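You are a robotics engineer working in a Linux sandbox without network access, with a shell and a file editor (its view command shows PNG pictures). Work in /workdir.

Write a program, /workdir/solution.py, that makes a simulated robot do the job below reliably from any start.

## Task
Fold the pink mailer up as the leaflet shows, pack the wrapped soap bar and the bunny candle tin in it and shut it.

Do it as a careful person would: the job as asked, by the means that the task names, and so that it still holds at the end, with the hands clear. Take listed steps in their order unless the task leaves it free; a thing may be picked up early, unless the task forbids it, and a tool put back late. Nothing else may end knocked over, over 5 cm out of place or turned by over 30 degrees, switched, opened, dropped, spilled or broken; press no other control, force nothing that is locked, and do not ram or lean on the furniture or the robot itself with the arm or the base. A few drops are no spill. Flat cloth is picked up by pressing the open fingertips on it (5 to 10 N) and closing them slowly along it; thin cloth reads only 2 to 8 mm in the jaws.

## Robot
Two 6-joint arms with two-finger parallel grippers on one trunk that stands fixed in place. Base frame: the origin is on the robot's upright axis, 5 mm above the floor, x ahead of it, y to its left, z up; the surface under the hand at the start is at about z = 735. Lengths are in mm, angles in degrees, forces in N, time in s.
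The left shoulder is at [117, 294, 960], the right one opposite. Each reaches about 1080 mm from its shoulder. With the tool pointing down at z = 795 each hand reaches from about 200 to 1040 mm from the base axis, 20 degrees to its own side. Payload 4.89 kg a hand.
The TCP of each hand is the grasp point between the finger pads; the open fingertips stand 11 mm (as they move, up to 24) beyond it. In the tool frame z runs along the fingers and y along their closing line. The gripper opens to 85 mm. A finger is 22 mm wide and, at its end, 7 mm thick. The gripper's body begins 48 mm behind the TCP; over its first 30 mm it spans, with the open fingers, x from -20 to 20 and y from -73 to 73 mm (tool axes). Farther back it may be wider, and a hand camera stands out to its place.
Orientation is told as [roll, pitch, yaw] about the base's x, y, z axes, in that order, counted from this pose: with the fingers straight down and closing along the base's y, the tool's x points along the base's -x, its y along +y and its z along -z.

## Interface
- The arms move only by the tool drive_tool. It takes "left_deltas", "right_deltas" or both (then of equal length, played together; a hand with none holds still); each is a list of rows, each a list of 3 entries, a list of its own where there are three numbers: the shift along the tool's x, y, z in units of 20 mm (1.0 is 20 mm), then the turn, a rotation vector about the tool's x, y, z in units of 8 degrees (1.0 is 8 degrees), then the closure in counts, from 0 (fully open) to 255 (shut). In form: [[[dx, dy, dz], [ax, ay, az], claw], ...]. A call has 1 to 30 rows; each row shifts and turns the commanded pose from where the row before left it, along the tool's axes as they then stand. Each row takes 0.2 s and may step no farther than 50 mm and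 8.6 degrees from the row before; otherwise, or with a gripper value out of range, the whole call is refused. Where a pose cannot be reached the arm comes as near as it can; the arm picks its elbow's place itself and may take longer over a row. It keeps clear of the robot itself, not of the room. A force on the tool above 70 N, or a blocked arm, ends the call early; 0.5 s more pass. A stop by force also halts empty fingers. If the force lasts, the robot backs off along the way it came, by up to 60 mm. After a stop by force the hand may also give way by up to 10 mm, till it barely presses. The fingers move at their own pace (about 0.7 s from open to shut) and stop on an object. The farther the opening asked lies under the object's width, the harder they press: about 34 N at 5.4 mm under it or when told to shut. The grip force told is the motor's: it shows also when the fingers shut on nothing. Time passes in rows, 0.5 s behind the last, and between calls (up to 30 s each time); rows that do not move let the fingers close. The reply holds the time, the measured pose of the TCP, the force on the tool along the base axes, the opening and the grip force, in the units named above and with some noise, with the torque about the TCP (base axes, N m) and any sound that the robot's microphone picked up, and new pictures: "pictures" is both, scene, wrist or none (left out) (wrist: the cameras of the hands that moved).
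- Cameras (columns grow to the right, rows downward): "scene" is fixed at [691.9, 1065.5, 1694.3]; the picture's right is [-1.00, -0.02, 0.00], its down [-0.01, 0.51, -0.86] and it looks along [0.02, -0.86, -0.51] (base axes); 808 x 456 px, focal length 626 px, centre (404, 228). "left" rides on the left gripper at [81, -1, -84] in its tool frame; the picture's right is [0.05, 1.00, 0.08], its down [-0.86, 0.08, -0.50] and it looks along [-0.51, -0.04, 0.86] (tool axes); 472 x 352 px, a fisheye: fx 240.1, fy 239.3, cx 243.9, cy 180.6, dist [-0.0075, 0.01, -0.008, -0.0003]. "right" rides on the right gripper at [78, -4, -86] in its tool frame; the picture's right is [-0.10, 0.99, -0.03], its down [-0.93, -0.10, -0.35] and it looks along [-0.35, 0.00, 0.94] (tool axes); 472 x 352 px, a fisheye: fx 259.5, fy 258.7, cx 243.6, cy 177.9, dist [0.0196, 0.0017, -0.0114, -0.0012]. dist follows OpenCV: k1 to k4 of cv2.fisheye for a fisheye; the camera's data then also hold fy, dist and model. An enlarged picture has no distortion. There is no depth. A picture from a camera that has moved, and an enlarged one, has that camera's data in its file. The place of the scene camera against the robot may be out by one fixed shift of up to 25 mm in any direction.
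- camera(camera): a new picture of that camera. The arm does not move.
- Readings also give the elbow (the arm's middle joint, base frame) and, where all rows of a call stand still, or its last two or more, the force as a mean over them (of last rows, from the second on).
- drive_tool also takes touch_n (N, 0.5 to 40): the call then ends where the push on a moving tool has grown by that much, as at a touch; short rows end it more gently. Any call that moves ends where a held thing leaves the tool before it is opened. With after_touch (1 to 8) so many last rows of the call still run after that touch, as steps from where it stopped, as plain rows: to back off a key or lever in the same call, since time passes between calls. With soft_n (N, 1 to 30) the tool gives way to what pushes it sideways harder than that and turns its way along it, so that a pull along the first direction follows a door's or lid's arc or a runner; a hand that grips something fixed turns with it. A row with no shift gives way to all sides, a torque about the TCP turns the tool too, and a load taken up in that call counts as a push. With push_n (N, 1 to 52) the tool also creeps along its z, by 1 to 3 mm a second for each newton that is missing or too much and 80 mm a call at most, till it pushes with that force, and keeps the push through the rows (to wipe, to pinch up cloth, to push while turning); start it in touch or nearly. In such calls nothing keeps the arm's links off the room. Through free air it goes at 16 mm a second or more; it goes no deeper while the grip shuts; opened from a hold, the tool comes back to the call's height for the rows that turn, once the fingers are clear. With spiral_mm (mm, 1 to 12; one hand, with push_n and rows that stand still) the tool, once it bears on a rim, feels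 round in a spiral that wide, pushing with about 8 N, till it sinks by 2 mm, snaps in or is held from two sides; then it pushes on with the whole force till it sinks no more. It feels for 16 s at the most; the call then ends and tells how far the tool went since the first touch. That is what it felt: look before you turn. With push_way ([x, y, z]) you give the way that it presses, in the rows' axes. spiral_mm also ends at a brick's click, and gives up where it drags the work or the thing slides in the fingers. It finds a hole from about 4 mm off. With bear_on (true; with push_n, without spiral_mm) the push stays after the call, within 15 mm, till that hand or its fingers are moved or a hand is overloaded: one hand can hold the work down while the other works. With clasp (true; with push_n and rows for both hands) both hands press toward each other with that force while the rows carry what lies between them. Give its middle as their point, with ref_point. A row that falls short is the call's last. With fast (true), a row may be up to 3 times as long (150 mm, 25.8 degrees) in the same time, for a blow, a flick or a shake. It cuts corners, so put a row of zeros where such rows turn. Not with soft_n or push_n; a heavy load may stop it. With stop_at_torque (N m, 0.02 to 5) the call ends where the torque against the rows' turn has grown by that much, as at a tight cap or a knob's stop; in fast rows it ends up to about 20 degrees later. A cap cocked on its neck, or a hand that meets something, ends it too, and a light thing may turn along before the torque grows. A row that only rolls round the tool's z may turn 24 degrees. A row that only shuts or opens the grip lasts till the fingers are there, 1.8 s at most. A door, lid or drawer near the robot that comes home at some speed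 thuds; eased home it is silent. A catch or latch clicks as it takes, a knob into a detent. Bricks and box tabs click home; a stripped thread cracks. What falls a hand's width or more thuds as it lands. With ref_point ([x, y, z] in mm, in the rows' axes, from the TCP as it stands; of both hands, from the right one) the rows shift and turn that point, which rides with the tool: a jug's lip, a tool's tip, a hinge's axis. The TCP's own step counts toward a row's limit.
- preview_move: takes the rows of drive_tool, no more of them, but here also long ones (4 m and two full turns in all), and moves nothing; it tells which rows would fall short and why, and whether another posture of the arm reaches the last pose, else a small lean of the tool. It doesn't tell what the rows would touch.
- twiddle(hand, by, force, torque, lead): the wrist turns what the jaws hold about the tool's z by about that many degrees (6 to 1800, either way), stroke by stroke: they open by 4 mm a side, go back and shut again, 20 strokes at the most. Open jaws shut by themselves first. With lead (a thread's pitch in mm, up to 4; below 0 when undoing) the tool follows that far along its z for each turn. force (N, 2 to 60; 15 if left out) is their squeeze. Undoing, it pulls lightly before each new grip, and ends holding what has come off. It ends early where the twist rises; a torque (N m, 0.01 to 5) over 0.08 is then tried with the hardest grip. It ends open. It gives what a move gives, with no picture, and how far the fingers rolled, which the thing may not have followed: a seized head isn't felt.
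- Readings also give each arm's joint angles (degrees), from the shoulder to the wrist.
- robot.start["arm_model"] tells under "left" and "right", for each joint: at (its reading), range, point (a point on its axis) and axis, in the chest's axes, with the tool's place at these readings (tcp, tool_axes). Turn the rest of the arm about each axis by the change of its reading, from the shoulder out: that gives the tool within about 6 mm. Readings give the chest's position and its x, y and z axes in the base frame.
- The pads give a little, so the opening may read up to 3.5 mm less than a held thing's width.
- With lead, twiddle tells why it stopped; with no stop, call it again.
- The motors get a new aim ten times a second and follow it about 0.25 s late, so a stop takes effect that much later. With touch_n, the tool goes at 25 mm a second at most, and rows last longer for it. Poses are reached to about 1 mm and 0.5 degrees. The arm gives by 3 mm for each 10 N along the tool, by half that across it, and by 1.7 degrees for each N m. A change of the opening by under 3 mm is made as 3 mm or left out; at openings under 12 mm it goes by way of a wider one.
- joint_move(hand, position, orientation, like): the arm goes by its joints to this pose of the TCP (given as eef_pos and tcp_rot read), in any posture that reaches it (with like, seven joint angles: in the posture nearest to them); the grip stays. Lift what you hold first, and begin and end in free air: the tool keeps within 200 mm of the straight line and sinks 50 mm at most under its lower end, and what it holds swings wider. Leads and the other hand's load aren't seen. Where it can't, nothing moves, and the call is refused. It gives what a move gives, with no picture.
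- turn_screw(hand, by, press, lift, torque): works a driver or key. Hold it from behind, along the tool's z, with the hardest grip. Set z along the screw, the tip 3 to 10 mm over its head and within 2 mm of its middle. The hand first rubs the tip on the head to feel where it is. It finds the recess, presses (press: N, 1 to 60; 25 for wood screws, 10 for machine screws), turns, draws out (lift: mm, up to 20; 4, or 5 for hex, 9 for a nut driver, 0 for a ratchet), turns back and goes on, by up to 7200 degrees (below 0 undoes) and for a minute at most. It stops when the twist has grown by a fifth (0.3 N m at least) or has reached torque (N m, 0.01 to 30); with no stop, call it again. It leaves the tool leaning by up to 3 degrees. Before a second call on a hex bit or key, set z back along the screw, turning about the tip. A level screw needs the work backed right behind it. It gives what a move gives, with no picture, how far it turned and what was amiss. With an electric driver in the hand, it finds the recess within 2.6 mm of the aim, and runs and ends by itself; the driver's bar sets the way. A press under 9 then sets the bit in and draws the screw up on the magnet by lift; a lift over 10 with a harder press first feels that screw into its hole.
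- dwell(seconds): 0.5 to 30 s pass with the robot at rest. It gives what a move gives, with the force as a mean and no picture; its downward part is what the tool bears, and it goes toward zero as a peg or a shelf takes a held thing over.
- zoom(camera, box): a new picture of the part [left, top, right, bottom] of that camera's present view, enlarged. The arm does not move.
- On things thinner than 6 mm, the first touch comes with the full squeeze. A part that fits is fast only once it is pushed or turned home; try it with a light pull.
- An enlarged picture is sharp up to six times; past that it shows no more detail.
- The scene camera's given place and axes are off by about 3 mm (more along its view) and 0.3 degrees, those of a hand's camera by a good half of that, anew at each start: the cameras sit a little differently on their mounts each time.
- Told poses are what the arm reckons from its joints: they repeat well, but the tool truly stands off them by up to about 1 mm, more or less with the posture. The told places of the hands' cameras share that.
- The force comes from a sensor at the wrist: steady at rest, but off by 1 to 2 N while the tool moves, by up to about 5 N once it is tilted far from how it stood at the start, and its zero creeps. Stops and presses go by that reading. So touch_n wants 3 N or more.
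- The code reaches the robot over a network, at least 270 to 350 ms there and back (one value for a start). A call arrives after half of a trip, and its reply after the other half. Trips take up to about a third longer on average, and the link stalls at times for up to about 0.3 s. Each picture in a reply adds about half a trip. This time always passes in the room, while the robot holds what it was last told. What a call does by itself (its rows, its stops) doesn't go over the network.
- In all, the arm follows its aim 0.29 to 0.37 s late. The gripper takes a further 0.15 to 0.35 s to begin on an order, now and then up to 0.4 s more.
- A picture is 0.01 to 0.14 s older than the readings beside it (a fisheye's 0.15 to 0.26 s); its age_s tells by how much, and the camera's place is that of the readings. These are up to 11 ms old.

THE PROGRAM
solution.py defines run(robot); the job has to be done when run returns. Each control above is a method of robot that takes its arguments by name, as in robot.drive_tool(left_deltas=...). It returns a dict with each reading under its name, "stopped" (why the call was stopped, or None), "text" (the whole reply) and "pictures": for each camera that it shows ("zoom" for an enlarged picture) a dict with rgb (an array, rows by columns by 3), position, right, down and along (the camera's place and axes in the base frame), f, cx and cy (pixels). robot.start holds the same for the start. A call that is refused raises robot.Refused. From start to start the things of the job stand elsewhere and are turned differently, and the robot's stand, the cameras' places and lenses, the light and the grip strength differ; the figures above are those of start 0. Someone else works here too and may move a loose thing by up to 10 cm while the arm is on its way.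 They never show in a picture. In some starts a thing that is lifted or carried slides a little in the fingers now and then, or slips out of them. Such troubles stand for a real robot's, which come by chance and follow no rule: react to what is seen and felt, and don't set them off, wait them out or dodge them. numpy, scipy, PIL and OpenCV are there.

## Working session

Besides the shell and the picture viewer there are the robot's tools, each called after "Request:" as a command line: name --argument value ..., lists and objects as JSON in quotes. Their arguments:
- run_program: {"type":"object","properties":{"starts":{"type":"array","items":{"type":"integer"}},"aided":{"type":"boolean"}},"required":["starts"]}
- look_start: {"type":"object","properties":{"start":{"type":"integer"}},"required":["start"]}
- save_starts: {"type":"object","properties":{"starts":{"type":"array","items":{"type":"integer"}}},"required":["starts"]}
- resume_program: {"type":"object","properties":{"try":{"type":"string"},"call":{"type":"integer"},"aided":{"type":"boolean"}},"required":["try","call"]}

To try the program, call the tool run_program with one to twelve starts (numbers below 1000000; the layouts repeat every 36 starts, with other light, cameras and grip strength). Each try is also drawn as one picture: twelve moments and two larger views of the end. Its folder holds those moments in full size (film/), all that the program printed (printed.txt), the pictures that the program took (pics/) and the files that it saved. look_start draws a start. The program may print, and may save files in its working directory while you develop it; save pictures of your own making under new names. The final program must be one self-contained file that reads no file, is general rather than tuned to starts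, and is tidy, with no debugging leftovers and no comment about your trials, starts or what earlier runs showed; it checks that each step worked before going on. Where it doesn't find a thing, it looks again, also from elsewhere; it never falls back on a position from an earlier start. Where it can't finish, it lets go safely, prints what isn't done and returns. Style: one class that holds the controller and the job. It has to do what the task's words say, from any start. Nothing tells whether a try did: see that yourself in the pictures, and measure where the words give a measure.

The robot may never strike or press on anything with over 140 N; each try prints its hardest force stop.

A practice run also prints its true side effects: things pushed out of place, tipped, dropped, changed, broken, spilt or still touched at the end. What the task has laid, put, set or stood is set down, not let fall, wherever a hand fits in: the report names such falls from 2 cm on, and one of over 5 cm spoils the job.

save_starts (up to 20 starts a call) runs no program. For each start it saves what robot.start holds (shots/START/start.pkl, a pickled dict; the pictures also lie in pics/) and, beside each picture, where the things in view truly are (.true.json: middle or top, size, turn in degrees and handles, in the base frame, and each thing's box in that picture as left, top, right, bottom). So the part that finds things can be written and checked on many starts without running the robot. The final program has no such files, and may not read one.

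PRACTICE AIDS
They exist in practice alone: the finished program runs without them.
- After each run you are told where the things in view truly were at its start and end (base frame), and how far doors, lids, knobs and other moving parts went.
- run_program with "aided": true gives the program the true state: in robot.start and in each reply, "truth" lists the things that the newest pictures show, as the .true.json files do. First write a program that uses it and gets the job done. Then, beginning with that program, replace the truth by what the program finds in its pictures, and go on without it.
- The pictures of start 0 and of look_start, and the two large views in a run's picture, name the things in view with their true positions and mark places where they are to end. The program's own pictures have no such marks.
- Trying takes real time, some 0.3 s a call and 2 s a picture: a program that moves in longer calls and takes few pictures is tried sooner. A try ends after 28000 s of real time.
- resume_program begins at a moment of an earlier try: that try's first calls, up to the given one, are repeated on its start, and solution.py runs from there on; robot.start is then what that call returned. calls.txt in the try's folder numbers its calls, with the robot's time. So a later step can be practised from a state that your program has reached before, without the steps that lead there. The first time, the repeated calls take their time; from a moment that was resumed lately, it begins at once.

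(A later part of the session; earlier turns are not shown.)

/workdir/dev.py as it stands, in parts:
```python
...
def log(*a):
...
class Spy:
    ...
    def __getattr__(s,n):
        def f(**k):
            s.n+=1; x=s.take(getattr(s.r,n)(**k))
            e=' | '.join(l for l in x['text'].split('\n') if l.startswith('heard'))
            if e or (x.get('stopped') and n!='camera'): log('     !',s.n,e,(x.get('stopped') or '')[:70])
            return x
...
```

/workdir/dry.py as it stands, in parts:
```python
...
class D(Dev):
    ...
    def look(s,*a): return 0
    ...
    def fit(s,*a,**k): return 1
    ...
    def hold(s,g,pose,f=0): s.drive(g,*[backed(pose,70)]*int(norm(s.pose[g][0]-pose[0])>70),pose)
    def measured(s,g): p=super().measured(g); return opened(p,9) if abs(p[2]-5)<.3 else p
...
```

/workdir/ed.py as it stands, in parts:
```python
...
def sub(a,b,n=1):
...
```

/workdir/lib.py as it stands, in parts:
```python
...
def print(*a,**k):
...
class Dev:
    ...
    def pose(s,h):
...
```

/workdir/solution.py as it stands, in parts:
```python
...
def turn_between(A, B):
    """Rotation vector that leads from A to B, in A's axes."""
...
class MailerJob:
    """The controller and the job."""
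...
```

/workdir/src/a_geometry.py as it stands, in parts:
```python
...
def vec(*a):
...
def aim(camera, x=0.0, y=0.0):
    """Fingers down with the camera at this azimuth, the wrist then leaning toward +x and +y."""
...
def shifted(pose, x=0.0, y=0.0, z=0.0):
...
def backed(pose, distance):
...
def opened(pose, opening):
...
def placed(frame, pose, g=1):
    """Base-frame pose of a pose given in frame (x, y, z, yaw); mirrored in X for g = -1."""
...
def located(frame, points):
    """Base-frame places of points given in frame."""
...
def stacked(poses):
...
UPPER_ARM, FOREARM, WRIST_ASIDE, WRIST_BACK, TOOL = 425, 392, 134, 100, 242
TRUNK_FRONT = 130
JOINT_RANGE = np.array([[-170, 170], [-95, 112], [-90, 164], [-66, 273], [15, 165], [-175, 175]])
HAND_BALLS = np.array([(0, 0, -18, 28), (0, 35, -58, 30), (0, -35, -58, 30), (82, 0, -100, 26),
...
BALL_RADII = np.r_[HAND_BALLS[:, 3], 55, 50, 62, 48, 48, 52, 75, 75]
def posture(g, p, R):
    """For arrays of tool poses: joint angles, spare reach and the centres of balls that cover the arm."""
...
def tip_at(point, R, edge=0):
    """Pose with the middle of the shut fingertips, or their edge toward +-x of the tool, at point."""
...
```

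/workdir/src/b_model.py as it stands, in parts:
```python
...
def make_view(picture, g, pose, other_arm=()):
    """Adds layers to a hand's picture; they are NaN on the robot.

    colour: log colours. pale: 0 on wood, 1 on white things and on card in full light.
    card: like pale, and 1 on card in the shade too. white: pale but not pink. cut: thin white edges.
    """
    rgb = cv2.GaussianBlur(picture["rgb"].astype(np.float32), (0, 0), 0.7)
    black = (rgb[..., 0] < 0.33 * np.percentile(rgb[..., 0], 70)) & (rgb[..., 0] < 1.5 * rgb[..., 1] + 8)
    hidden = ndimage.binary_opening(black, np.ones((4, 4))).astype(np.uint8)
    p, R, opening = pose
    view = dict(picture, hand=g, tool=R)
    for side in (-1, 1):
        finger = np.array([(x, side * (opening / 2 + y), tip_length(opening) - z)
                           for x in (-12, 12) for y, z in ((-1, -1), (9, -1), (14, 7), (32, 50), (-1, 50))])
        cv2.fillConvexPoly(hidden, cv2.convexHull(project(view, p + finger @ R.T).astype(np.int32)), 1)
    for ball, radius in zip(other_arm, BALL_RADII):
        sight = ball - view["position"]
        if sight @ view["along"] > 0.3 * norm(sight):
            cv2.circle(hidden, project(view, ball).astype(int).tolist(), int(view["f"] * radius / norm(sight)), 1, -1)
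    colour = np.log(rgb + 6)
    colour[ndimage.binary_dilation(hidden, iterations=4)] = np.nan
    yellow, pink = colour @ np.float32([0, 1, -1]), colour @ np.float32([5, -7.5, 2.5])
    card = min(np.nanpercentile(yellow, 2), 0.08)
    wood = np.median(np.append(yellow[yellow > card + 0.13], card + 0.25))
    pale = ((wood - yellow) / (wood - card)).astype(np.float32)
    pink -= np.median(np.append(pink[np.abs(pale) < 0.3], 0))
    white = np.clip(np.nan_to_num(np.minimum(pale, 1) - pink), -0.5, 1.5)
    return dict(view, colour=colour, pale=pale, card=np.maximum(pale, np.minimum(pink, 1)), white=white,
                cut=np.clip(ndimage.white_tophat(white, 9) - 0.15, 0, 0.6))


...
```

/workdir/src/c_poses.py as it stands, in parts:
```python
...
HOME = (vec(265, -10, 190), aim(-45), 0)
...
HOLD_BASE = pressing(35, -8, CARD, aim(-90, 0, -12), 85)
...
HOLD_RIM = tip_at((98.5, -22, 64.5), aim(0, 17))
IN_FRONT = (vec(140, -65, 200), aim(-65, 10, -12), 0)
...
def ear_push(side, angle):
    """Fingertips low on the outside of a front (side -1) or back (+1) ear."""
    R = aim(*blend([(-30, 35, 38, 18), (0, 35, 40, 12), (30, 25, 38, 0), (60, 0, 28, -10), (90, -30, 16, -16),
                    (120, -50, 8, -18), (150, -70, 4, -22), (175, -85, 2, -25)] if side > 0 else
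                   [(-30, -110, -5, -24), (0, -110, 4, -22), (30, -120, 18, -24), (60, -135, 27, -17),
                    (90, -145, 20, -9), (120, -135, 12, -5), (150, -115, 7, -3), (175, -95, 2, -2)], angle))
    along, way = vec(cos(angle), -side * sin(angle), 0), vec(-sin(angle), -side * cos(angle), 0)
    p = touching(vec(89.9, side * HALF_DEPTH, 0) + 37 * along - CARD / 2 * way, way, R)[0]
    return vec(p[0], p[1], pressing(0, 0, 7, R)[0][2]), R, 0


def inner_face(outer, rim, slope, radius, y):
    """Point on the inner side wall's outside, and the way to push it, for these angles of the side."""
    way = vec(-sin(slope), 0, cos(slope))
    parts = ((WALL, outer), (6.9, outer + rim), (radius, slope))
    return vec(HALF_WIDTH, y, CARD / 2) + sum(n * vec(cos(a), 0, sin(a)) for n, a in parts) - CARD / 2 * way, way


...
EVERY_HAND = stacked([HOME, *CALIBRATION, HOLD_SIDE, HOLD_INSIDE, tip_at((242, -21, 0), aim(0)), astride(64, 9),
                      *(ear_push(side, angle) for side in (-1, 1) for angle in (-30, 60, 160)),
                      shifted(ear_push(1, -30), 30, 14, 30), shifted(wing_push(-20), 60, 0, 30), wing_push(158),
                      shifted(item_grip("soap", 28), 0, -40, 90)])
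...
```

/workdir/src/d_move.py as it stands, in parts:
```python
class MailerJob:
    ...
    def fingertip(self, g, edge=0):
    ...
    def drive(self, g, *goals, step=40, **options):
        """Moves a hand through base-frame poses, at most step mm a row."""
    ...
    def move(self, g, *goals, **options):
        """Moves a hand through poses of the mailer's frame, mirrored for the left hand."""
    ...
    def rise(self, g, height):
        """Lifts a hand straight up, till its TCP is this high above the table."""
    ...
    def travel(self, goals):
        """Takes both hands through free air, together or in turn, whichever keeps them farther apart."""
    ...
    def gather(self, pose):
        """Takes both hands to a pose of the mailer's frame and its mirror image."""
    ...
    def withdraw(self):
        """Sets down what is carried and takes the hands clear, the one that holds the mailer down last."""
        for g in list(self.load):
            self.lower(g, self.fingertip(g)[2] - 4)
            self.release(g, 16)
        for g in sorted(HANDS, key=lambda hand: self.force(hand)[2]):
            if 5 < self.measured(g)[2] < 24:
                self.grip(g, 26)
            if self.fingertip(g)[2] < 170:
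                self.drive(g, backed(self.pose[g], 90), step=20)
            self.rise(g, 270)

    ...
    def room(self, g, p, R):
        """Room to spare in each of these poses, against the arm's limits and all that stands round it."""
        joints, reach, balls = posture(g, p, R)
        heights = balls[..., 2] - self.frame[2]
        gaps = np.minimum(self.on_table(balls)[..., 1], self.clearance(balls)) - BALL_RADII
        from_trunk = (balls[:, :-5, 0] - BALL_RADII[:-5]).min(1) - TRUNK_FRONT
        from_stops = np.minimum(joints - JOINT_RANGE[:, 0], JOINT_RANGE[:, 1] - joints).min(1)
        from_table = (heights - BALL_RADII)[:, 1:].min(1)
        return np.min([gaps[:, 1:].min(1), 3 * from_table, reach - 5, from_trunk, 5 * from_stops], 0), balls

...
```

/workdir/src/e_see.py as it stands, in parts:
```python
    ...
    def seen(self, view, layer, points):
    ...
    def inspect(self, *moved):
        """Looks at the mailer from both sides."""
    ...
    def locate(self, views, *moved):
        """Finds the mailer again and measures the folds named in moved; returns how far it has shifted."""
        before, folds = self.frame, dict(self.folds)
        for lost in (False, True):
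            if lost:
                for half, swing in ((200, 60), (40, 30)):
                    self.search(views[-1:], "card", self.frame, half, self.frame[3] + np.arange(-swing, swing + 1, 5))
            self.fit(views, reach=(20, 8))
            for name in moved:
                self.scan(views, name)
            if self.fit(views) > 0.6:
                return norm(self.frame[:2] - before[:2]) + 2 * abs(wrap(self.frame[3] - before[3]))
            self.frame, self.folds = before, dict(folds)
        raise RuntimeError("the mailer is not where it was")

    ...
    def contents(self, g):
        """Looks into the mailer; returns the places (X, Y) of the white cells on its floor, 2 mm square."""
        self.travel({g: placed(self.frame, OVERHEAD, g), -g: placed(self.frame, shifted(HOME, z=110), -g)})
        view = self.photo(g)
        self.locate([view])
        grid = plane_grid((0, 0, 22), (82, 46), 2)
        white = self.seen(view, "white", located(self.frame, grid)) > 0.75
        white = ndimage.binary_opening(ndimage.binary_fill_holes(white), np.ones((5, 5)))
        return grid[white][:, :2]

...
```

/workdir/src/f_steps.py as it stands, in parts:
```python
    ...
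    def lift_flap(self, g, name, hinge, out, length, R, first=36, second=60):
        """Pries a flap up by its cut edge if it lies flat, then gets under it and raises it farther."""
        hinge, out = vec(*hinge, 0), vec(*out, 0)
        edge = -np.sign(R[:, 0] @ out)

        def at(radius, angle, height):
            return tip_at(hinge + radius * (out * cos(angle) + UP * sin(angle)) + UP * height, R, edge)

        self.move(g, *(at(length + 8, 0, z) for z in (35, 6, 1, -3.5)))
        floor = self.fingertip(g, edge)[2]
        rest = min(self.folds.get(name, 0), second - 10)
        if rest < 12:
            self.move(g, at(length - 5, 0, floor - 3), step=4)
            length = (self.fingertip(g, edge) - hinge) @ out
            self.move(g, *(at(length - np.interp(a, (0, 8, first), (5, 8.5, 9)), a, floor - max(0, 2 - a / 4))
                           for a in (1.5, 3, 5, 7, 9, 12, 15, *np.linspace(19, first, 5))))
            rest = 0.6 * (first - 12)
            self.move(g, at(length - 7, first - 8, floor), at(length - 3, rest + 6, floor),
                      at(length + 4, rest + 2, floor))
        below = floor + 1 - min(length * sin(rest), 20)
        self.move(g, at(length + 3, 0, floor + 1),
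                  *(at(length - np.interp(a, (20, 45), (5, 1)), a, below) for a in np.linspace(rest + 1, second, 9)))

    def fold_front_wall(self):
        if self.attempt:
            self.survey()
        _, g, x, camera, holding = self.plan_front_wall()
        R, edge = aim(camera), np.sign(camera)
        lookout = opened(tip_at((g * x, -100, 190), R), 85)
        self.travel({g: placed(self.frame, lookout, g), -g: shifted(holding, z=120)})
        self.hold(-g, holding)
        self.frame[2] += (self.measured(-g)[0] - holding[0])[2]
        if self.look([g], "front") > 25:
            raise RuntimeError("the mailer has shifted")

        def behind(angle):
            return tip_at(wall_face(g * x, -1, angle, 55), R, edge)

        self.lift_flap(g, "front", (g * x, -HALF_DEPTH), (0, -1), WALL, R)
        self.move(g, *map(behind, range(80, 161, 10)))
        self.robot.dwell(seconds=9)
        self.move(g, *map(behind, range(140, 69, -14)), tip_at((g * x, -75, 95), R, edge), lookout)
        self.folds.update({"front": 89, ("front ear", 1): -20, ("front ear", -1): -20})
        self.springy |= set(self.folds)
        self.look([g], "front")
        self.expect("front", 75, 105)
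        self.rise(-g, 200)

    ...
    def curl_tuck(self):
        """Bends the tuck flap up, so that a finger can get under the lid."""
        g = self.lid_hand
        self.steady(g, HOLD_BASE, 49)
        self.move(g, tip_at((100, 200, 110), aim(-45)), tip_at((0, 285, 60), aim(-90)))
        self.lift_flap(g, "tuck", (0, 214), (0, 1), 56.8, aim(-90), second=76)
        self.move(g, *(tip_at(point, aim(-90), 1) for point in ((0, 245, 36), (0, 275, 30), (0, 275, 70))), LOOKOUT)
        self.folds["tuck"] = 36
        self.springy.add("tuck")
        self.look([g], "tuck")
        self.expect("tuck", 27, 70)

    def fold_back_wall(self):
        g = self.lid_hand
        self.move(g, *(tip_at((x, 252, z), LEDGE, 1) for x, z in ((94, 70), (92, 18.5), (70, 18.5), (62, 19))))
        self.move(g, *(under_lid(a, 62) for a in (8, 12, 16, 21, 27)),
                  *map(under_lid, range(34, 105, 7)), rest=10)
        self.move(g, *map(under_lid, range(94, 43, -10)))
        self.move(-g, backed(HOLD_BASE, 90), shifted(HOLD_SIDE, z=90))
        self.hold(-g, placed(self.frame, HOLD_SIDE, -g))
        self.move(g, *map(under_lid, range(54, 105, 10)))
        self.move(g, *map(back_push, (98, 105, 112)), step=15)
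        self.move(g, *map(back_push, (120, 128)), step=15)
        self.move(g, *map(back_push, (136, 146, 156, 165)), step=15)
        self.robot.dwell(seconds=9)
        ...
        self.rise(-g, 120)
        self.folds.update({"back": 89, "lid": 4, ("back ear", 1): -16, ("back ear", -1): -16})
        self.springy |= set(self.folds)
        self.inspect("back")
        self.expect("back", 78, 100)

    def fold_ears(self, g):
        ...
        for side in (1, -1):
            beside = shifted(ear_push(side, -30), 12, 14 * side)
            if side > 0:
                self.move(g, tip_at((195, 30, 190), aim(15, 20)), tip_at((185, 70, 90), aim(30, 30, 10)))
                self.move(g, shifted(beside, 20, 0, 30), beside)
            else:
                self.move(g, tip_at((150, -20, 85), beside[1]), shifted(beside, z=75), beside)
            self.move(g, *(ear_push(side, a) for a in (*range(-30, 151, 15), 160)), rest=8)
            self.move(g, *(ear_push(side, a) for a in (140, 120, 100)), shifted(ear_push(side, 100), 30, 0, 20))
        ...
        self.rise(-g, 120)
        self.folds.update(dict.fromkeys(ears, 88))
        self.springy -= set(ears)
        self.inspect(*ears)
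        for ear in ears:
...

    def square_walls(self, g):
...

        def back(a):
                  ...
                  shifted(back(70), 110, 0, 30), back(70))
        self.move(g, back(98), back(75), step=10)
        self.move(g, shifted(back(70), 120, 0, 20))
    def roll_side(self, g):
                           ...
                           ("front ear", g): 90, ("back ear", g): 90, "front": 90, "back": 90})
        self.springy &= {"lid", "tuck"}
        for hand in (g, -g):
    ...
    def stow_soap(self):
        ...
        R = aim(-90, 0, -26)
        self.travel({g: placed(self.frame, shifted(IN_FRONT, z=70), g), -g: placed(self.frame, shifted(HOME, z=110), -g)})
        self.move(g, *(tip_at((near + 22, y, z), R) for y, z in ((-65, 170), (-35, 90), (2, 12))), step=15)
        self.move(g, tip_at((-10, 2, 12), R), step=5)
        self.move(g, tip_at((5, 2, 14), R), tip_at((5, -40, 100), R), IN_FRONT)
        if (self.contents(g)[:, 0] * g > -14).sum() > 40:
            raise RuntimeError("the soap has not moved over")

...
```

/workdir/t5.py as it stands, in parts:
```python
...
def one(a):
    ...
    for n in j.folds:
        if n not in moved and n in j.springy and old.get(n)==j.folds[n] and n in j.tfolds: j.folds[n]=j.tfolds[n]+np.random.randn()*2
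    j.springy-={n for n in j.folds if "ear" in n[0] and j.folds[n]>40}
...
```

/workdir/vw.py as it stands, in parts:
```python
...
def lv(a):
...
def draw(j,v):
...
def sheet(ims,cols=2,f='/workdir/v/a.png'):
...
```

```bash
cd /workdir && cat > /tmp/c.py <<'E'
exec(open('vw.py').read().split("if __name__")[0])
ims=[]
for a in sys.argv[1:]:
    j,v=lv(a)
    g=lambda x:cv2.cvtColor(np.clip(np.nan_to_num(x)*170+45,0,255).astype(np.uint8),cv2.COLOR_GRAY2BGR)
    ims+=[x[:,90:390] for x in (cv2.resize(draw(j,v),(472,352),interpolation=cv2.INTER_AREA),g(v['pale']),g(v['card']),g(v['cut']*2))]
sheet(ims,4)
E
cp /tmp/c.py lay.py; python3 lay.py 040_3:112 040_3:113 040_2:88; cat > /tmp/r.py <<'E'
exec(open('vw.py').read().split("if __name__")[0])
for fr in (vec(507.8,-212.5,746,-92),vec(466.7,-124,739,-91),vec(544,-204,734,-97),vec(536,32,738,-92)):
    b=shifted(ear_push(-1,-30),12,-14)
    W=[tip_at((150,-20,85),b[1]),shifted(b,z=75),b,*(ear_push(-1,a) for a in(-30,0,30,60))]
    J,r,B=posture(1,*stacked([placed(fr,q) for q in W])); print(fr); print(np.c_[J,r,(B[:,:-5,0]-BALL_RADII[:-5]).min(1)].round())
E
python3 /tmp/r.py; sed -n '104,107p' runs/040_start10/calls.txt | cut -c1-300;  sed -n '95,98p' runs/040_start2/calls.txt | cut -c1-300
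```

```text
[ 507.8 -212.5  746.   -92. ]
[[ -9.   5. 149. 178.  92.  12. 598. 202.]
 [ -6.  -5. 158. 177.  93.  16. 660. 136.]
 [ -6.  24. 161. 209.  93.  16. 679. 136.]
 [ -3.  23. 158. 205.  95.  18. 658. 157.]
 [-14.  20. 158. 198.  82.   9. 656. 154.]
 [-26.  22. 158. 196.  64.  10. 656. 143.]
 [-27.  20. 149. 173.  58.  21. 597. 193.]]
[ 466.7 -124.   739.   -91. ]
[[  7.   6. 150. 179.  98.  27. 602. 190.]
 [ 15.  -2. 156. 177. 101.  34. 647. 118.]
 [ 15.  24. 159. 205. 101.  34. 662. 118.]
 [ 17.  24. 156. 201. 102.  36. 642. 133.]
 [  5.  23. 158. 203.  88.  26. 658. 153.]
 [ -9.  30. 160. 212.  69.  26. 675. 137.]
 [-14.  24. 154. 189.  60.  35. 632. 177.]]
[ 544. -204.  734.  -97.]
[[ -5.  11. 145. 180.  96.  21. 570. 237.]
 [  1.   4. 153. 180.  98.  26. 626. 178.]
 [  1.  27. 155. 205.  98.  26. 637. 178.]
 [  3.  26. 152. 201.  99.  28. 617. 198.]
 [ -8.  25. 153. 199.  86.  20. 622. 191.]
 [-20.  29. 154. 203.  68.  22. 629. 174.]
 [-23.  26. 147. 182.  59.  31. 580. 215.]]
[536.  32. 738. -92.]
[[ 27.  20. 126. 165. 106.  47. 448. 265.]
 [ 35.  16. 131. 164. 108.  55. 478. 197.]
 [ 35.  28. 133. 178. 108.  55. 488. 197.]
 [ 35.  30. 130. 176. 108.  55. 469. 211.]
 [ 28.  29. 133. 183.  97.  48. 493. 230.]
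 [ 19.  33. 137. 199.  82.  53. 519. 241.]
 [ 12.  33. 134. 191.  69.  64. 497. 289.]]
104 295.8 s drive_tool
105 299.7 s drive_tool
106 301.9 s drive_tool
107 304.6 s drive_tool
95 263.2 s drive_tool
96 264.5 s drive_tool
97 269.1 s drive_tool
98 269.4 s camera
```

View /workdir/v/a.png

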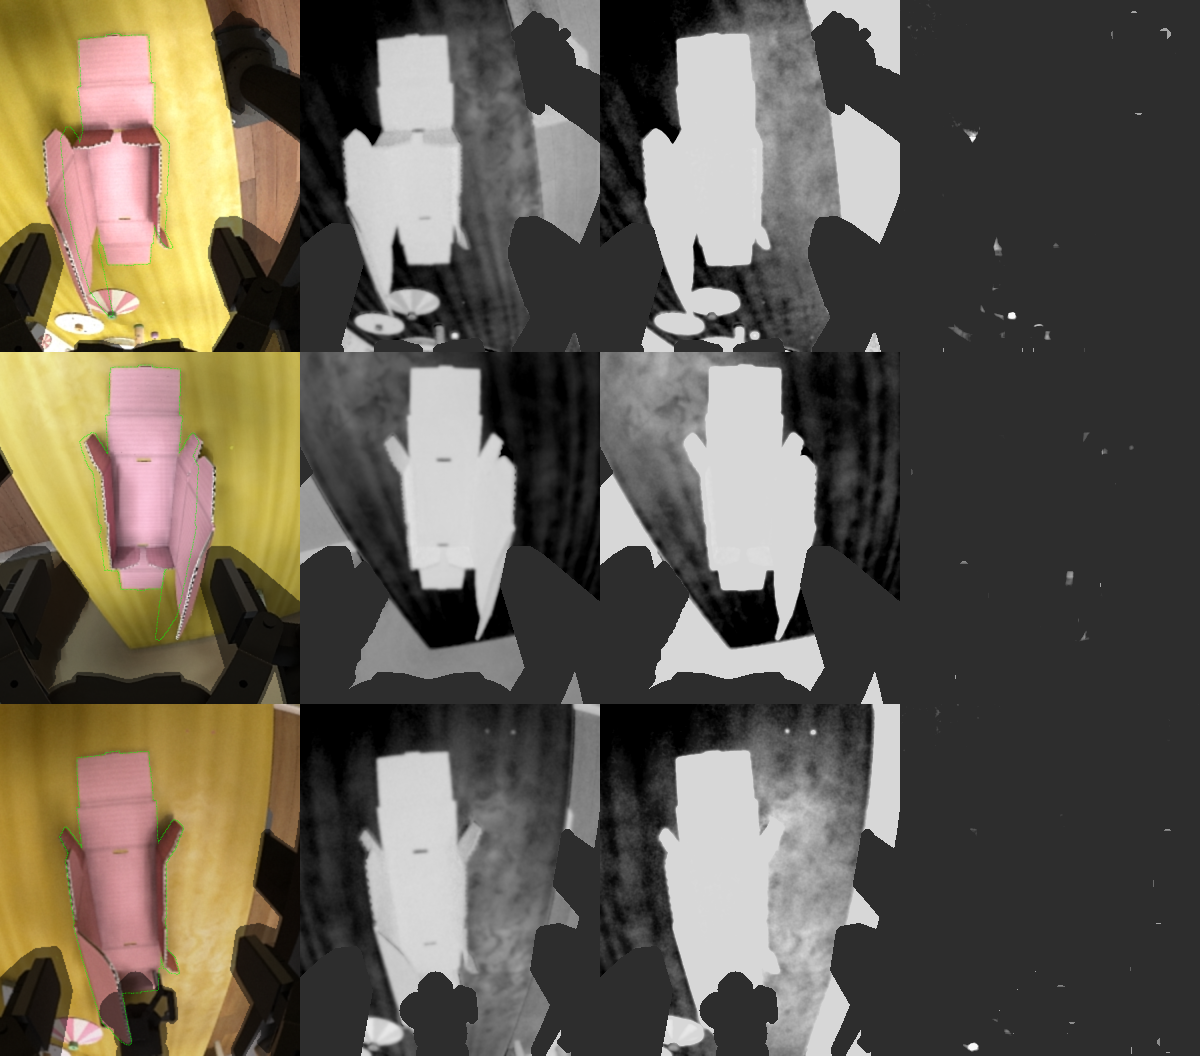

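```bash
cd /workdir
python3 - <<'E'
from ed import *
sub('''    yellow, pink = colour @ np.float32([0, 1, -1]), colour @ np.float32([5, -7.5, 2.5])
''','''    red, yellow = colour[..., 0] - colour[..., 1], colour[..., 1] - colour[..., 2]
''')
sub('''    pink -= np.median(np.append(pink[np.abs(pale) < 0.3], 0))
    white = np.clip(np.nan_to_num(np.minimum(pale, 1) - pink), -0.5, 1.5)
    return dict(view, colour=colour, pale=pale, card=np.maximum(pale, np.minimum(pink, 1)), white=white,
                cut=np.clip(ndimage.white_tophat(white, 9) - 0.15, 0, 0.6))''','''    shaded = (red - np.median(np.append(red[np.abs(pale) < 0.3], np.float32(0.2))) - 0.05) / 0.15
    return dict(view, colour=colour, red=red, pale=pale, card=np.maximum(pale, np.minimum(shaded, 1)),
                cut=np.clip(5 * ndimage.black_tophat(np.nan_to_num(red), 9) - 0.15, 0, 0.6))''')
sub('''    colour: log colours. pale: 0 on wood, 1 on white things and on card in full light.
    card: like pale, and 1 on card in the shade too. white: pale but not pink. cut: thin white edges.''','''    colour: log colours. red: their red less their green. pale: 0 on wood, 1 on white things and on lit card.
    card: like pale, and 1 on card in the shade too. cut: high on the card's thin white edges.''')
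sub('''        white = self.seen(view, "white", located(self.frame, grid)) > 0.75
        white = ndimage.binary_opening(ndimage.binary_fill_holes(white), np.ones((5, 5)))
''','''        red = self.seen(view, "red", located(self.frame, grid))
        white = red < min(np.nanpercentile(red, 80) - 0.16, 0.17)
        white = ndimage.binary_opening(ndimage.binary_fill_holes(white), np.ones((5, 5)))
''')
sub("[-90, 164]","[-90, 156]")
sub('''            self.fit(views, reach=(20, 8))
            for name in moved:
''','''            self.fit(views, reach=(20, 8))
            for name in dict.fromkeys([*sorted(self.springy), *moved]):
''')
sub('''        self.springy |= set(self.folds)
        self.look([g], "front")''','''        self.springy = {"front"}
        self.look([g], *self.folds)''')
sub('("front ear", 1): -20, ("front ear", -1): -20','("front ear", 1): -24, ("front ear", -1): -24')
sub('''        self.springy.add("tuck")
''','')
sub('''        self.folds.update({"back": 89, "lid": 4, ("back ear", 1): -16, ("back ear", -1): -16})
        self.springy |= set(self.folds)
        self.inspect("back")''','''        self.folds.update({"back": 89, ("back ear", 1): -21, ("back ear", -1): -21})
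        self.springy.add("back")
        self.inspect(("back ear", 1), ("back ear", -1))''')
sub('''        self.springy -= set(ears)
''','')
sub('self.springy &= {"lid", "tuck"}','self.springy = {"lid"}')
sub("range(80, 161, 10)","range(78, 159, 10)")
sub("(136, 146, 156, 165)","(136, 146, 154, 162)")
sub("back(98), back(75)","back(89.5), back(75)")
sub("self.move(-g, backed(HOLD_BASE, 90),","self.move(-g, shifted(HOLD_BASE, z=6), backed(HOLD_BASE, 90),")
sub('''            if self.fingertip(g)[2] < 170:
                self.drive(g, backed(self.pose[g], 90), step=20)''','''            if self.fingertip(g)[2] < 170:
                eased = shifted(opened(self.measured(g), self.pose[g][2]), z=4)
                self.drive(g, eased, backed(eased, 90), step=20)''')
sub('''            beside = shifted(ear_push(side, -30), 12, 14 * side)
            if side > 0:
                self.move(g, tip_at((195, 30, 190), aim(15, 20)), tip_at((185, 70, 90), aim(30, 30, 10)))
                self.move(g, shifted(beside, 20, 0, 30), beside)
            else:
                self.move(g, tip_at((150, -20, 85), beside[1]), shifted(beside, z=75), beside)
''','''            beside = beside_ear(side)
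            if side > 0:
                self.move(g, tip_at((195, 30, 190), aim(15, 20)), tip_at((185, 70, 90), aim(30, 30, 10)))
            else:
                self.move(g, tip_at((165, -20, 85), beside[1]))
            self.move(g, shifted(beside, 8, -10 * side, 35), beside, shifted(beside, -16))
''')
sub('''def inner_face(''','''def beside_ear(side):
    return shifted(ear_push(side, -30), 30, 12 * side)


def inner_face(''')
sub("shifted(ear_push(1, -30), 30, 14, 30),","beside_ear(1), shifted(beside_ear(-1), y=-10),\n                     ")
sub("for angle in (-30, 60, 160)","for angle in (-30, 30, 60, 160)")
sub('''        floor = self.fingertip(g, edge)[2]
''','''        floor = self.fingertip(g, edge)[2]
        if name == "front":
            self.frame, floor = self.frame + vec(0, 0, floor, 0), 0
''')
sub('''        self.travel({g: placed(self.frame, shifted(IN_FRONT, z=70), g), -g: placed(self.frame, shifted(HOME, z=110), -g)})
''','''        self.gather(shifted(IN_FRONT, 20, 0, 70))
        self.hold(-g, placed(self.frame, HOLD_RIM, -g), 35)
''')
sub('''        self.move(g, tip_at((-10, 2, 12), R), step=5)
        self.move(g, tip_at((5, 2, 14), R), tip_at((5, -40, 100), R), IN_FRONT)
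''','''        self.move(g, tip_at((-10, 2, 12), R), step=5)
        self.move(g, tip_at((5, 2, 14), R), tip_at((5, -40, 100), R), IN_FRONT)
        self.rise(-g, 200)
''')
sub('''            if e or (x.get('stopped')''','''            if 'out of reach' in x['text']: log('     !!',[l for l in x['text'].split('\\n') if 'out of reach' in l])
            if e or (x.get('stopped')''')
E
sed -i 's/^    j.springy-=.*/    j.springy\&={"front","back"} if "front" in j.springy else {"lid"}/; s/if n not in moved and n in j.springy and old/if n not in moved and old/' t5.py
export OMP_NUM_THREADS=1 OPENBLAS_NUM_THREADS=1; python3 t5.py 040_3:92:98:112 040_2:82:88:98 040_1:105:125 040_4:122:146 038_5:155:183:248 039_5:273; ./mk; python3 dry.py 0 4 2 10 6| cut -c1-400
```

```text
040_3:92 n2 q0.93 e0.2,0.1,0.8  >bk:89/92 rbe:-16/-25 lbe:-16/-25
040_3:98 n1 q0.99 e0.0,0.5,0.6  
040_3:112 n2 q0.97 e-0.1,-0.0,0.3  >rfe:96/92 >rbe:93/89
040_2:82 n2 q0.91 e-0.1,0.1,0.0  >bk:90/93 rbe:-16/-28 lbe:-16/-28
040_2:88 n1 q0.94 e-0.5,0.2,-0.1  
040_2:98 n2 q0.79 e0.8,-0.0,-0.1  rfe:-34/-4 rbe:-29/90
040_1:105 n2 q0.84 e0.1,-0.4,0.2  rbe:-29/91 lbe:-23/-29
040_1:125 n2 q0.85 e-0.1,-0.2,0.0  >rfe:99/98 tk:11/35 >rbe:93/92
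040_4:122 n2 q0.93 e0.3,-0.9,-0.0  >lfe:93/91 >lbe:90/90
040_4:146 n2 q0.60 e-1.2,-0.8,-0.5  rfe:103/98 tk:26/35
038_5:155 n2 q0.93 e0.8,-0.2,0.2  >ro:90/90
038_5:183 n2 q0.89 e0.2,-0.3,0.2  >lo:90/90
038_5:248 n2 q0.95 e0.5,0.5,0.2  >lw:93/94
039_5:273 n2 q0.98 e0.6,-0.9,0.2  >ld:85/91 rbe:90/999
0 t542 191  | spot 12 room25 g1 room25 g1 room25 g1 room25 g-1 room25 g-1 room25 g-1
4 t529 189  | spot 34 room25 g1 room25 g1 room25 g1 room25 g-1 room25 g-1 room25 g-1
2 t575 206 rise:627 ROOM-14; carry:1106 ROOM-2; fold_ears:1175 ROOM-9; fold_ears:1176 ROOM-8; fold_ears:1172 ROOM-15; fold_ears:1175 ROOM-29; fold_ears:1176 ROOM-37 | spot -26 room25 g1 room25 g1 room-9 g1 room6 g1 room6 g1 room6 g1 room25 g1 room25 g1 room21 g1 room21 g1 room21 g1
10 t565 199 hold:44 ROOM-9; hold:44 ROOM-9; fold_ears:1175 ROOM-4; lift_flap:1053 ROOM-3; lift_flap:1059 ROOM-3; lift_flap:1061 ROOM-1; lift_flap:1067 ROOM-3 | spot -13 room25 g1 room25 g1 room13 g1 room13 g1 room13 g1 room25 g1 room25 g1 room25 g1
6 t558 198 curl_tuck:1138 ROOM-1; lift_flap:1053 ROOM-5; lift_flap:1059 ROOM-3; curl_tuck:1140 ROOM-2; fold_ears:1175 ROOM0; fold_ears:1176 ROOM-5 | spot -17 room25 g1 room25 g1 room25 g-1 room25 g-1 room25 g-1 room19 g1 room19 g1 room19 g1
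```

```bash
cd /workdir && ./mk final && cat >> solution.py <<'E'
def run(robot):
    j=MailerJob(robot); f=open('log.txt','w'); np.set_printoptions(precision=0,suppress=True)
    j.travel({1:(vec(520,-300,1000),aim(160,-24),0),-1:(vec(520,500,1050),aim(180),0)})
    for fr in (vec(500,-212,740,-92),vec(480,-212,740,-92),vec(466,-124,739,-91),vec(450,-124,739,-91),vec(450,0,739,-91),vec(420,0,739,-91),vec(500,-280,739,-91)):
      for q in (shifted(beside_ear(-1),-16),ear_push(-1,30)):
        goal=placed(fr,q); p,R,_=j.pose[1]
        t=robot.preview_move(right_deltas=[[((goal[0]-p)@R/20).tolist(),(turn_between(R,goal[1])/8).tolist(),255]])['text']
        J,_,B=posture(1,*stacked([goal])); print(fr,J[0],(B[0,:-5,0]-BALL_RADII[:-5]).min().round(),t.replace('\n',' ')[:330],file=f)
E
```

```text
(no output)
```

Request:
run_program --starts '[4]' --aided true

```text
start 4: the program ran to its end; ended at 7 s after 15 calls; force stops 0; side effects: none; picture: runs/041_start4/film.png
truly, at the start (base frame, mm): pink mailer middle [591.0, 77.0, 732.0], turned -81.0 degrees; wrapped soap bar middle [876.0, -35.0, 742.0], turned -132.0 degrees; pink mailer inside top [595.0, 78.0, 734.0], turned -81.0 degrees; bunny candle tin middle [723.0, 304.0, 740.0], turned 104.0 degrees; pink mailer left inner wall middle [560.0, 268.0, 732.0], turned to -0.0 degrees (shut 90.0, open 0.0); pink mailer left wall top middle [565.0, 235.0, 732.0], turned to -0.0 degrees (shut 90.0, open 0.0); pink mailer left outer wall middle [571.0, 200.0, 732.0], turned to -0.0 degrees (shut 90.0, open 0.0); pink mailer right inner wall middle [622.0, -114.0, 732.0], turned to -0.0 degrees (shut 90.0, open 0.0); pink mailer right wall top middle [616.0, -81.0, 732.0], turned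 to -0.0 degrees (shut 90.0, open 0.0); pink mailer right front ear middle [528.0, -47.0, 732.0], turned to -0.0 degrees (shut 90.0, open 0.0); pink mailer left back ear middle [653.0, 201.0, 732.0], turned to 0.0 degrees (shut 90.0, open 0.0); pink mailer right outer wall middle [611.0, -46.0, 732.0], turned to -0.0 degrees (shut 90.0, open 0.0); pink mailer left front ear middle [492.0, 175.0, 732.0], turned to -0.0 degrees (shut 90.0, open 0.0); pink mailer left lid wing middle [736.0, 207.0, 732.0], turned to 0.0 degrees (shut 90.0, open 0.0); striped carousel roof middle [556.0, 483.0, 753.0], turned -97.0 degrees; pink mailer right back ear middle [689.0, -21.0, 732.0], turned to 0.0 degrees (shut 90.0, open 0.0)
truly, at the end (base frame, mm): pink mailer middle [591.0, 77.0, 732.0], turned -81.0 degrees; wrapped soap bar middle [876.0, -35.0, 742.0], turned -132.0 degrees; pink mailer inside top [595.0, 78.0, 734.0], turned -81.0 degrees; bunny candle tin middle [723.0, 304.0, 740.0], turned 104.0 degrees; flowered carousel column middle [530.0, 625.0, 782.0], turned -98.0 degrees; striped carousel roof middle [556.0, 483.0, 753.0], turned -97.0 degrees; pink mailer right inner wall middle [622.0, -114.0, 732.0], turned to -0.0 degrees (shut 90.0, open 0.0); pink mailer right wall top middle [616.0, -81.0, 732.0], turned to -0.0 degrees (shut 90.0, open 0.0); pink mailer right front ear middle [528.0, -47.0, 732.0], turned to -0.0 degrees (shut 90.0, open 0.0); pink mailer right outer wall middle [611.0, -46.0, 732.0], turned to -0.0 degrees (shut 90.0, open 0.0); carousel ceiling plate middle [737.0, 567.0, 742.0], turned -129.0 degrees; pink mailer left inner wall middle [560.0, 268.0, 732.0], turned to -0.0 degrees (shut 90.0, open 0.0); pink mailer left wall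 top middle [565.0, 235.0, 732.0], turned to -0.0 degrees (shut 90.0, open 0.0); pink mailer right back ear middle [689.0, -21.0, 732.0], turned to 0.0 degrees (shut 90.0, open 0.0); pink mailer left outer wall middle [571.0, 200.0, 732.0], turned to -0.0 degrees (shut 90.0, open 0.0); round carousel base middle [625.0, 816.0, 833.0], turned -125.0 degrees
truly, parts that move: pink mailer left inner wall turns from 90 (shut) to 0 (open) degrees: -0 at the start, -0 to -0 on the way, -0 at the end; pink mailer left wall top turns from 90 (shut) to 0 (open) degrees: -0 at the start, -0 to -0 on the way, -0 at the end; pink mailer left outer wall turns from 90 (shut) to 0 (open) degrees: -0 at the start, -0 to -0 on the way, -0 at the end; pink mailer right inner wall turns from 90 (shut) to 0 (open) degrees: -0 at the start, -0 to -0 on the way, -0 at the end; pink mailer right wall top turns from 90 (shut) to 0 (open) degrees: -0 at the start, -0 to -0 on the way, -0 at the end; pink mailer right front ear turns from 90 (shut) to 0 (open) degrees: -0 at the start, -0 to -0 on the way, -0 at the end; pink mailer left back ear turns from 90 (shut) to 0 (open) degrees: 0 at the start, 0 to 0 on the way, 0 at the end; pink mailer right outer wall turns from 90 (shut) to 0 (open) degrees: -0 at the start, -0 to -0 on the way, -0 at the end
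```

```bash
cd /workdir && cat runs/041_start4/log.txt | sed 's/\. / /g; s/  */ /g'
```

```text
[ 500 -212 740 -92.] [ -6 27 162 213 93 15.] 129.0 right hand would fall short: row 1 (row 1: the arm would meet the robot's body; short by 37.0 mm and 1.0 degrees; no clear posture reaches the last pose from here; it does with the tool turned by [-13.0, 5.0, -6.0] degrees about the base axes)
[ 500 -212 740 -92.] [-26 24 159 199 64 9.] 134.0 every row is in reach
[ 480 -212 740 -92.] [ -7 28 165 218 93 14.] 107.0 right hand would fall short: row 1 (row 1: the arm would meet the robot's body; short by 61.0 mm and 1.0 degrees; another posture of the arm reaches the last pose)
[ 480 -212 740 -92.] [-29 25 162 202 63 7.] 111.0 right hand would fall short: row 1 (row 1: the arm would meet the robot's body; short by 38.0 mm and 3.0 degrees; no clear posture reaches the last pose from here; it does with the tool turned by [-12.0, 8.0, -3.0] degrees about the base axes)
[ 466 -124 739 -91.] [ 15 24 159 205 101 34.] 119.0 every row is in reach
[ 466 -124 739 -91.] [ -9 30 161 212 69 26.] 137.0 right hand would fall short: row 1 (row 1: the arm would meet the robot's body; short by 21.0 mm and 2.0 degrees; no clear posture reaches the last pose from here; it does with the tool turned by [-12.0, 8.0, -3.0] degrees about the base axes)
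[ 450 -124 739 -91.] [ 16 25 161 207 102 35.] 104.0 right hand would fall short: row 1 (row 1: the arm would meet the robot's body; short by 33.0 mm and 1.0 degrees; no clear posture reaches the last pose from here; it does with the tool turned by [-13.0, 5.0, -6.0] degrees about the base axes)
[ 450 -124 739 -91.] [-10 31 163 216 69 25.] 119.0 right hand would fall short: row 1 (row 1: the arm would meet the robot's body; short by 47.0 mm and 4.0 degrees; no clear posture reaches the last pose from here; it does with the tool turned by [-12.0, 8.0, -3.0] degrees about the base axes)
[450 0 739 -91.] [ 38 24 145 185 109 56.] 117.0 every row is in reach
[450 0 739 -91.] [ 18 31 151 211 81 52.] 157.0 every row is in reach
[420 0 739 -91.] [ 41 22 147 185 110 60.] 90.0 every row is in reach
[420 0 739 -91.] [ 20 31 154 215 82 53.] 129.0 every row is in reach
[ 500 -280 739 -91.] [-25 29 165 218 85 -3.] 96.0 right hand would fall short: row 1 (row 1: the arm would meet the robot's body; short by 64.0 mm and 1.0 degrees; no clear posture reaches the last pose from here; it does with the tool turned by [-13.0, 5.0, -6.0] degrees about the base axes)
[ 500 -280 739 -91.] [-39 20 158 186 61 -6.] 122.0 every row is in reach
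```

```bash
cd /workdir && python3 - <<'E'
from ed import *
sub("[-90, 156]","[-90, 159]")
sub("5 * from_stops","7 * from_stops")
sub("TRUNK_FRONT = 130","TRUNK_FRONT = 120")
sub("[(-30, -110, -5, -24), (0, -110, 4, -22), (30, -120, 18, -24), (60, -135, 27, -17),","[(-30, -110, -5, -18), (0, -110, 4, -17), (30, -120, 15, -19), (60, -135, 25, -16),")
sub('''*(ear_push(side, angle) for side in (-1, 1) for angle in (-30, 30, 60, 160)),''','''*(shifted(ear_push(side, angle), y=4 * side - 4) for side in (-1, 1) for angle in (-30, 30, 60, 160)),''')
sub("shifted(beside_ear(-1), y=-10)","shifted(beside_ear(-1), y=-8)")
E
export OMP_NUM_THREADS=1 OPENBLAS_NUM_THREADS=1; RETRY=1 ./mk; python3 dry.py 0 2 10 6| cut -c1-300;  C='ears|stow' P='link|box|body|pad|fing' python3 dry.py 4 | cut -c1-200 | sed -n '1,9p;19,30p'
```

```text
0 t538 189  | spot 32 room25 g1 room25 g1 room25 g1 room25 g-1 room25 g-1 room25 g-1
2 t543 195 fold_ears:1175 ROOM-4; fold_ears:1176 ROOM-3; fold_ears:1175 ROOM-20; fold_ears:1176 ROOM-13; roll_side:1229 ROOM-9; roll_side:1235 ROOM0 | spot -18 room-3 g1 room10 g1 room10 g1 room10 g1 room25 g1 room25 g1 room15 g1 room15 g1 room15 g1
10 t588 207  | spot 4 room25 g1 room25 g1 room5 g-1 room18 g1 room18 g1 room18 g1 room25 g1 room25 g1 room25 g1 room25 g1 room25 g1
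6 t528 187  | spot 2 room25 g-1 room25 g-1 room25 g-1 room25 g1 room25 g1 room25 g1
fold_ears 1168 8 l.pad/lwt:2@7 l.pad/liw:0@7
fold_ears 1176 26 r.pad/rbe:-1@2 r.link/fw:3@18
fold_ears 1177 8 r.link/fw:3@6
fold_ears 1176 21 r.pad/rfe:-1@1 r.link/rfe:1@20 r.link/fw:0@20
fold_ears 1177 8 r.link/fw:2@0 r.link/rfe:2@0
fold_ears 1168 8 r.pad/rwt:2@7 r.pad/riw:0@7
fold_ears 1176 26 l.pad/lbe:-1@2 l.link/fw:3@18
fold_ears 1177 8 l.link/fw:3@6
fold_ears 1176 21 l.pad/lfe:-1@1 l.link/lfe:1@20 l.link/fw:0@20
```

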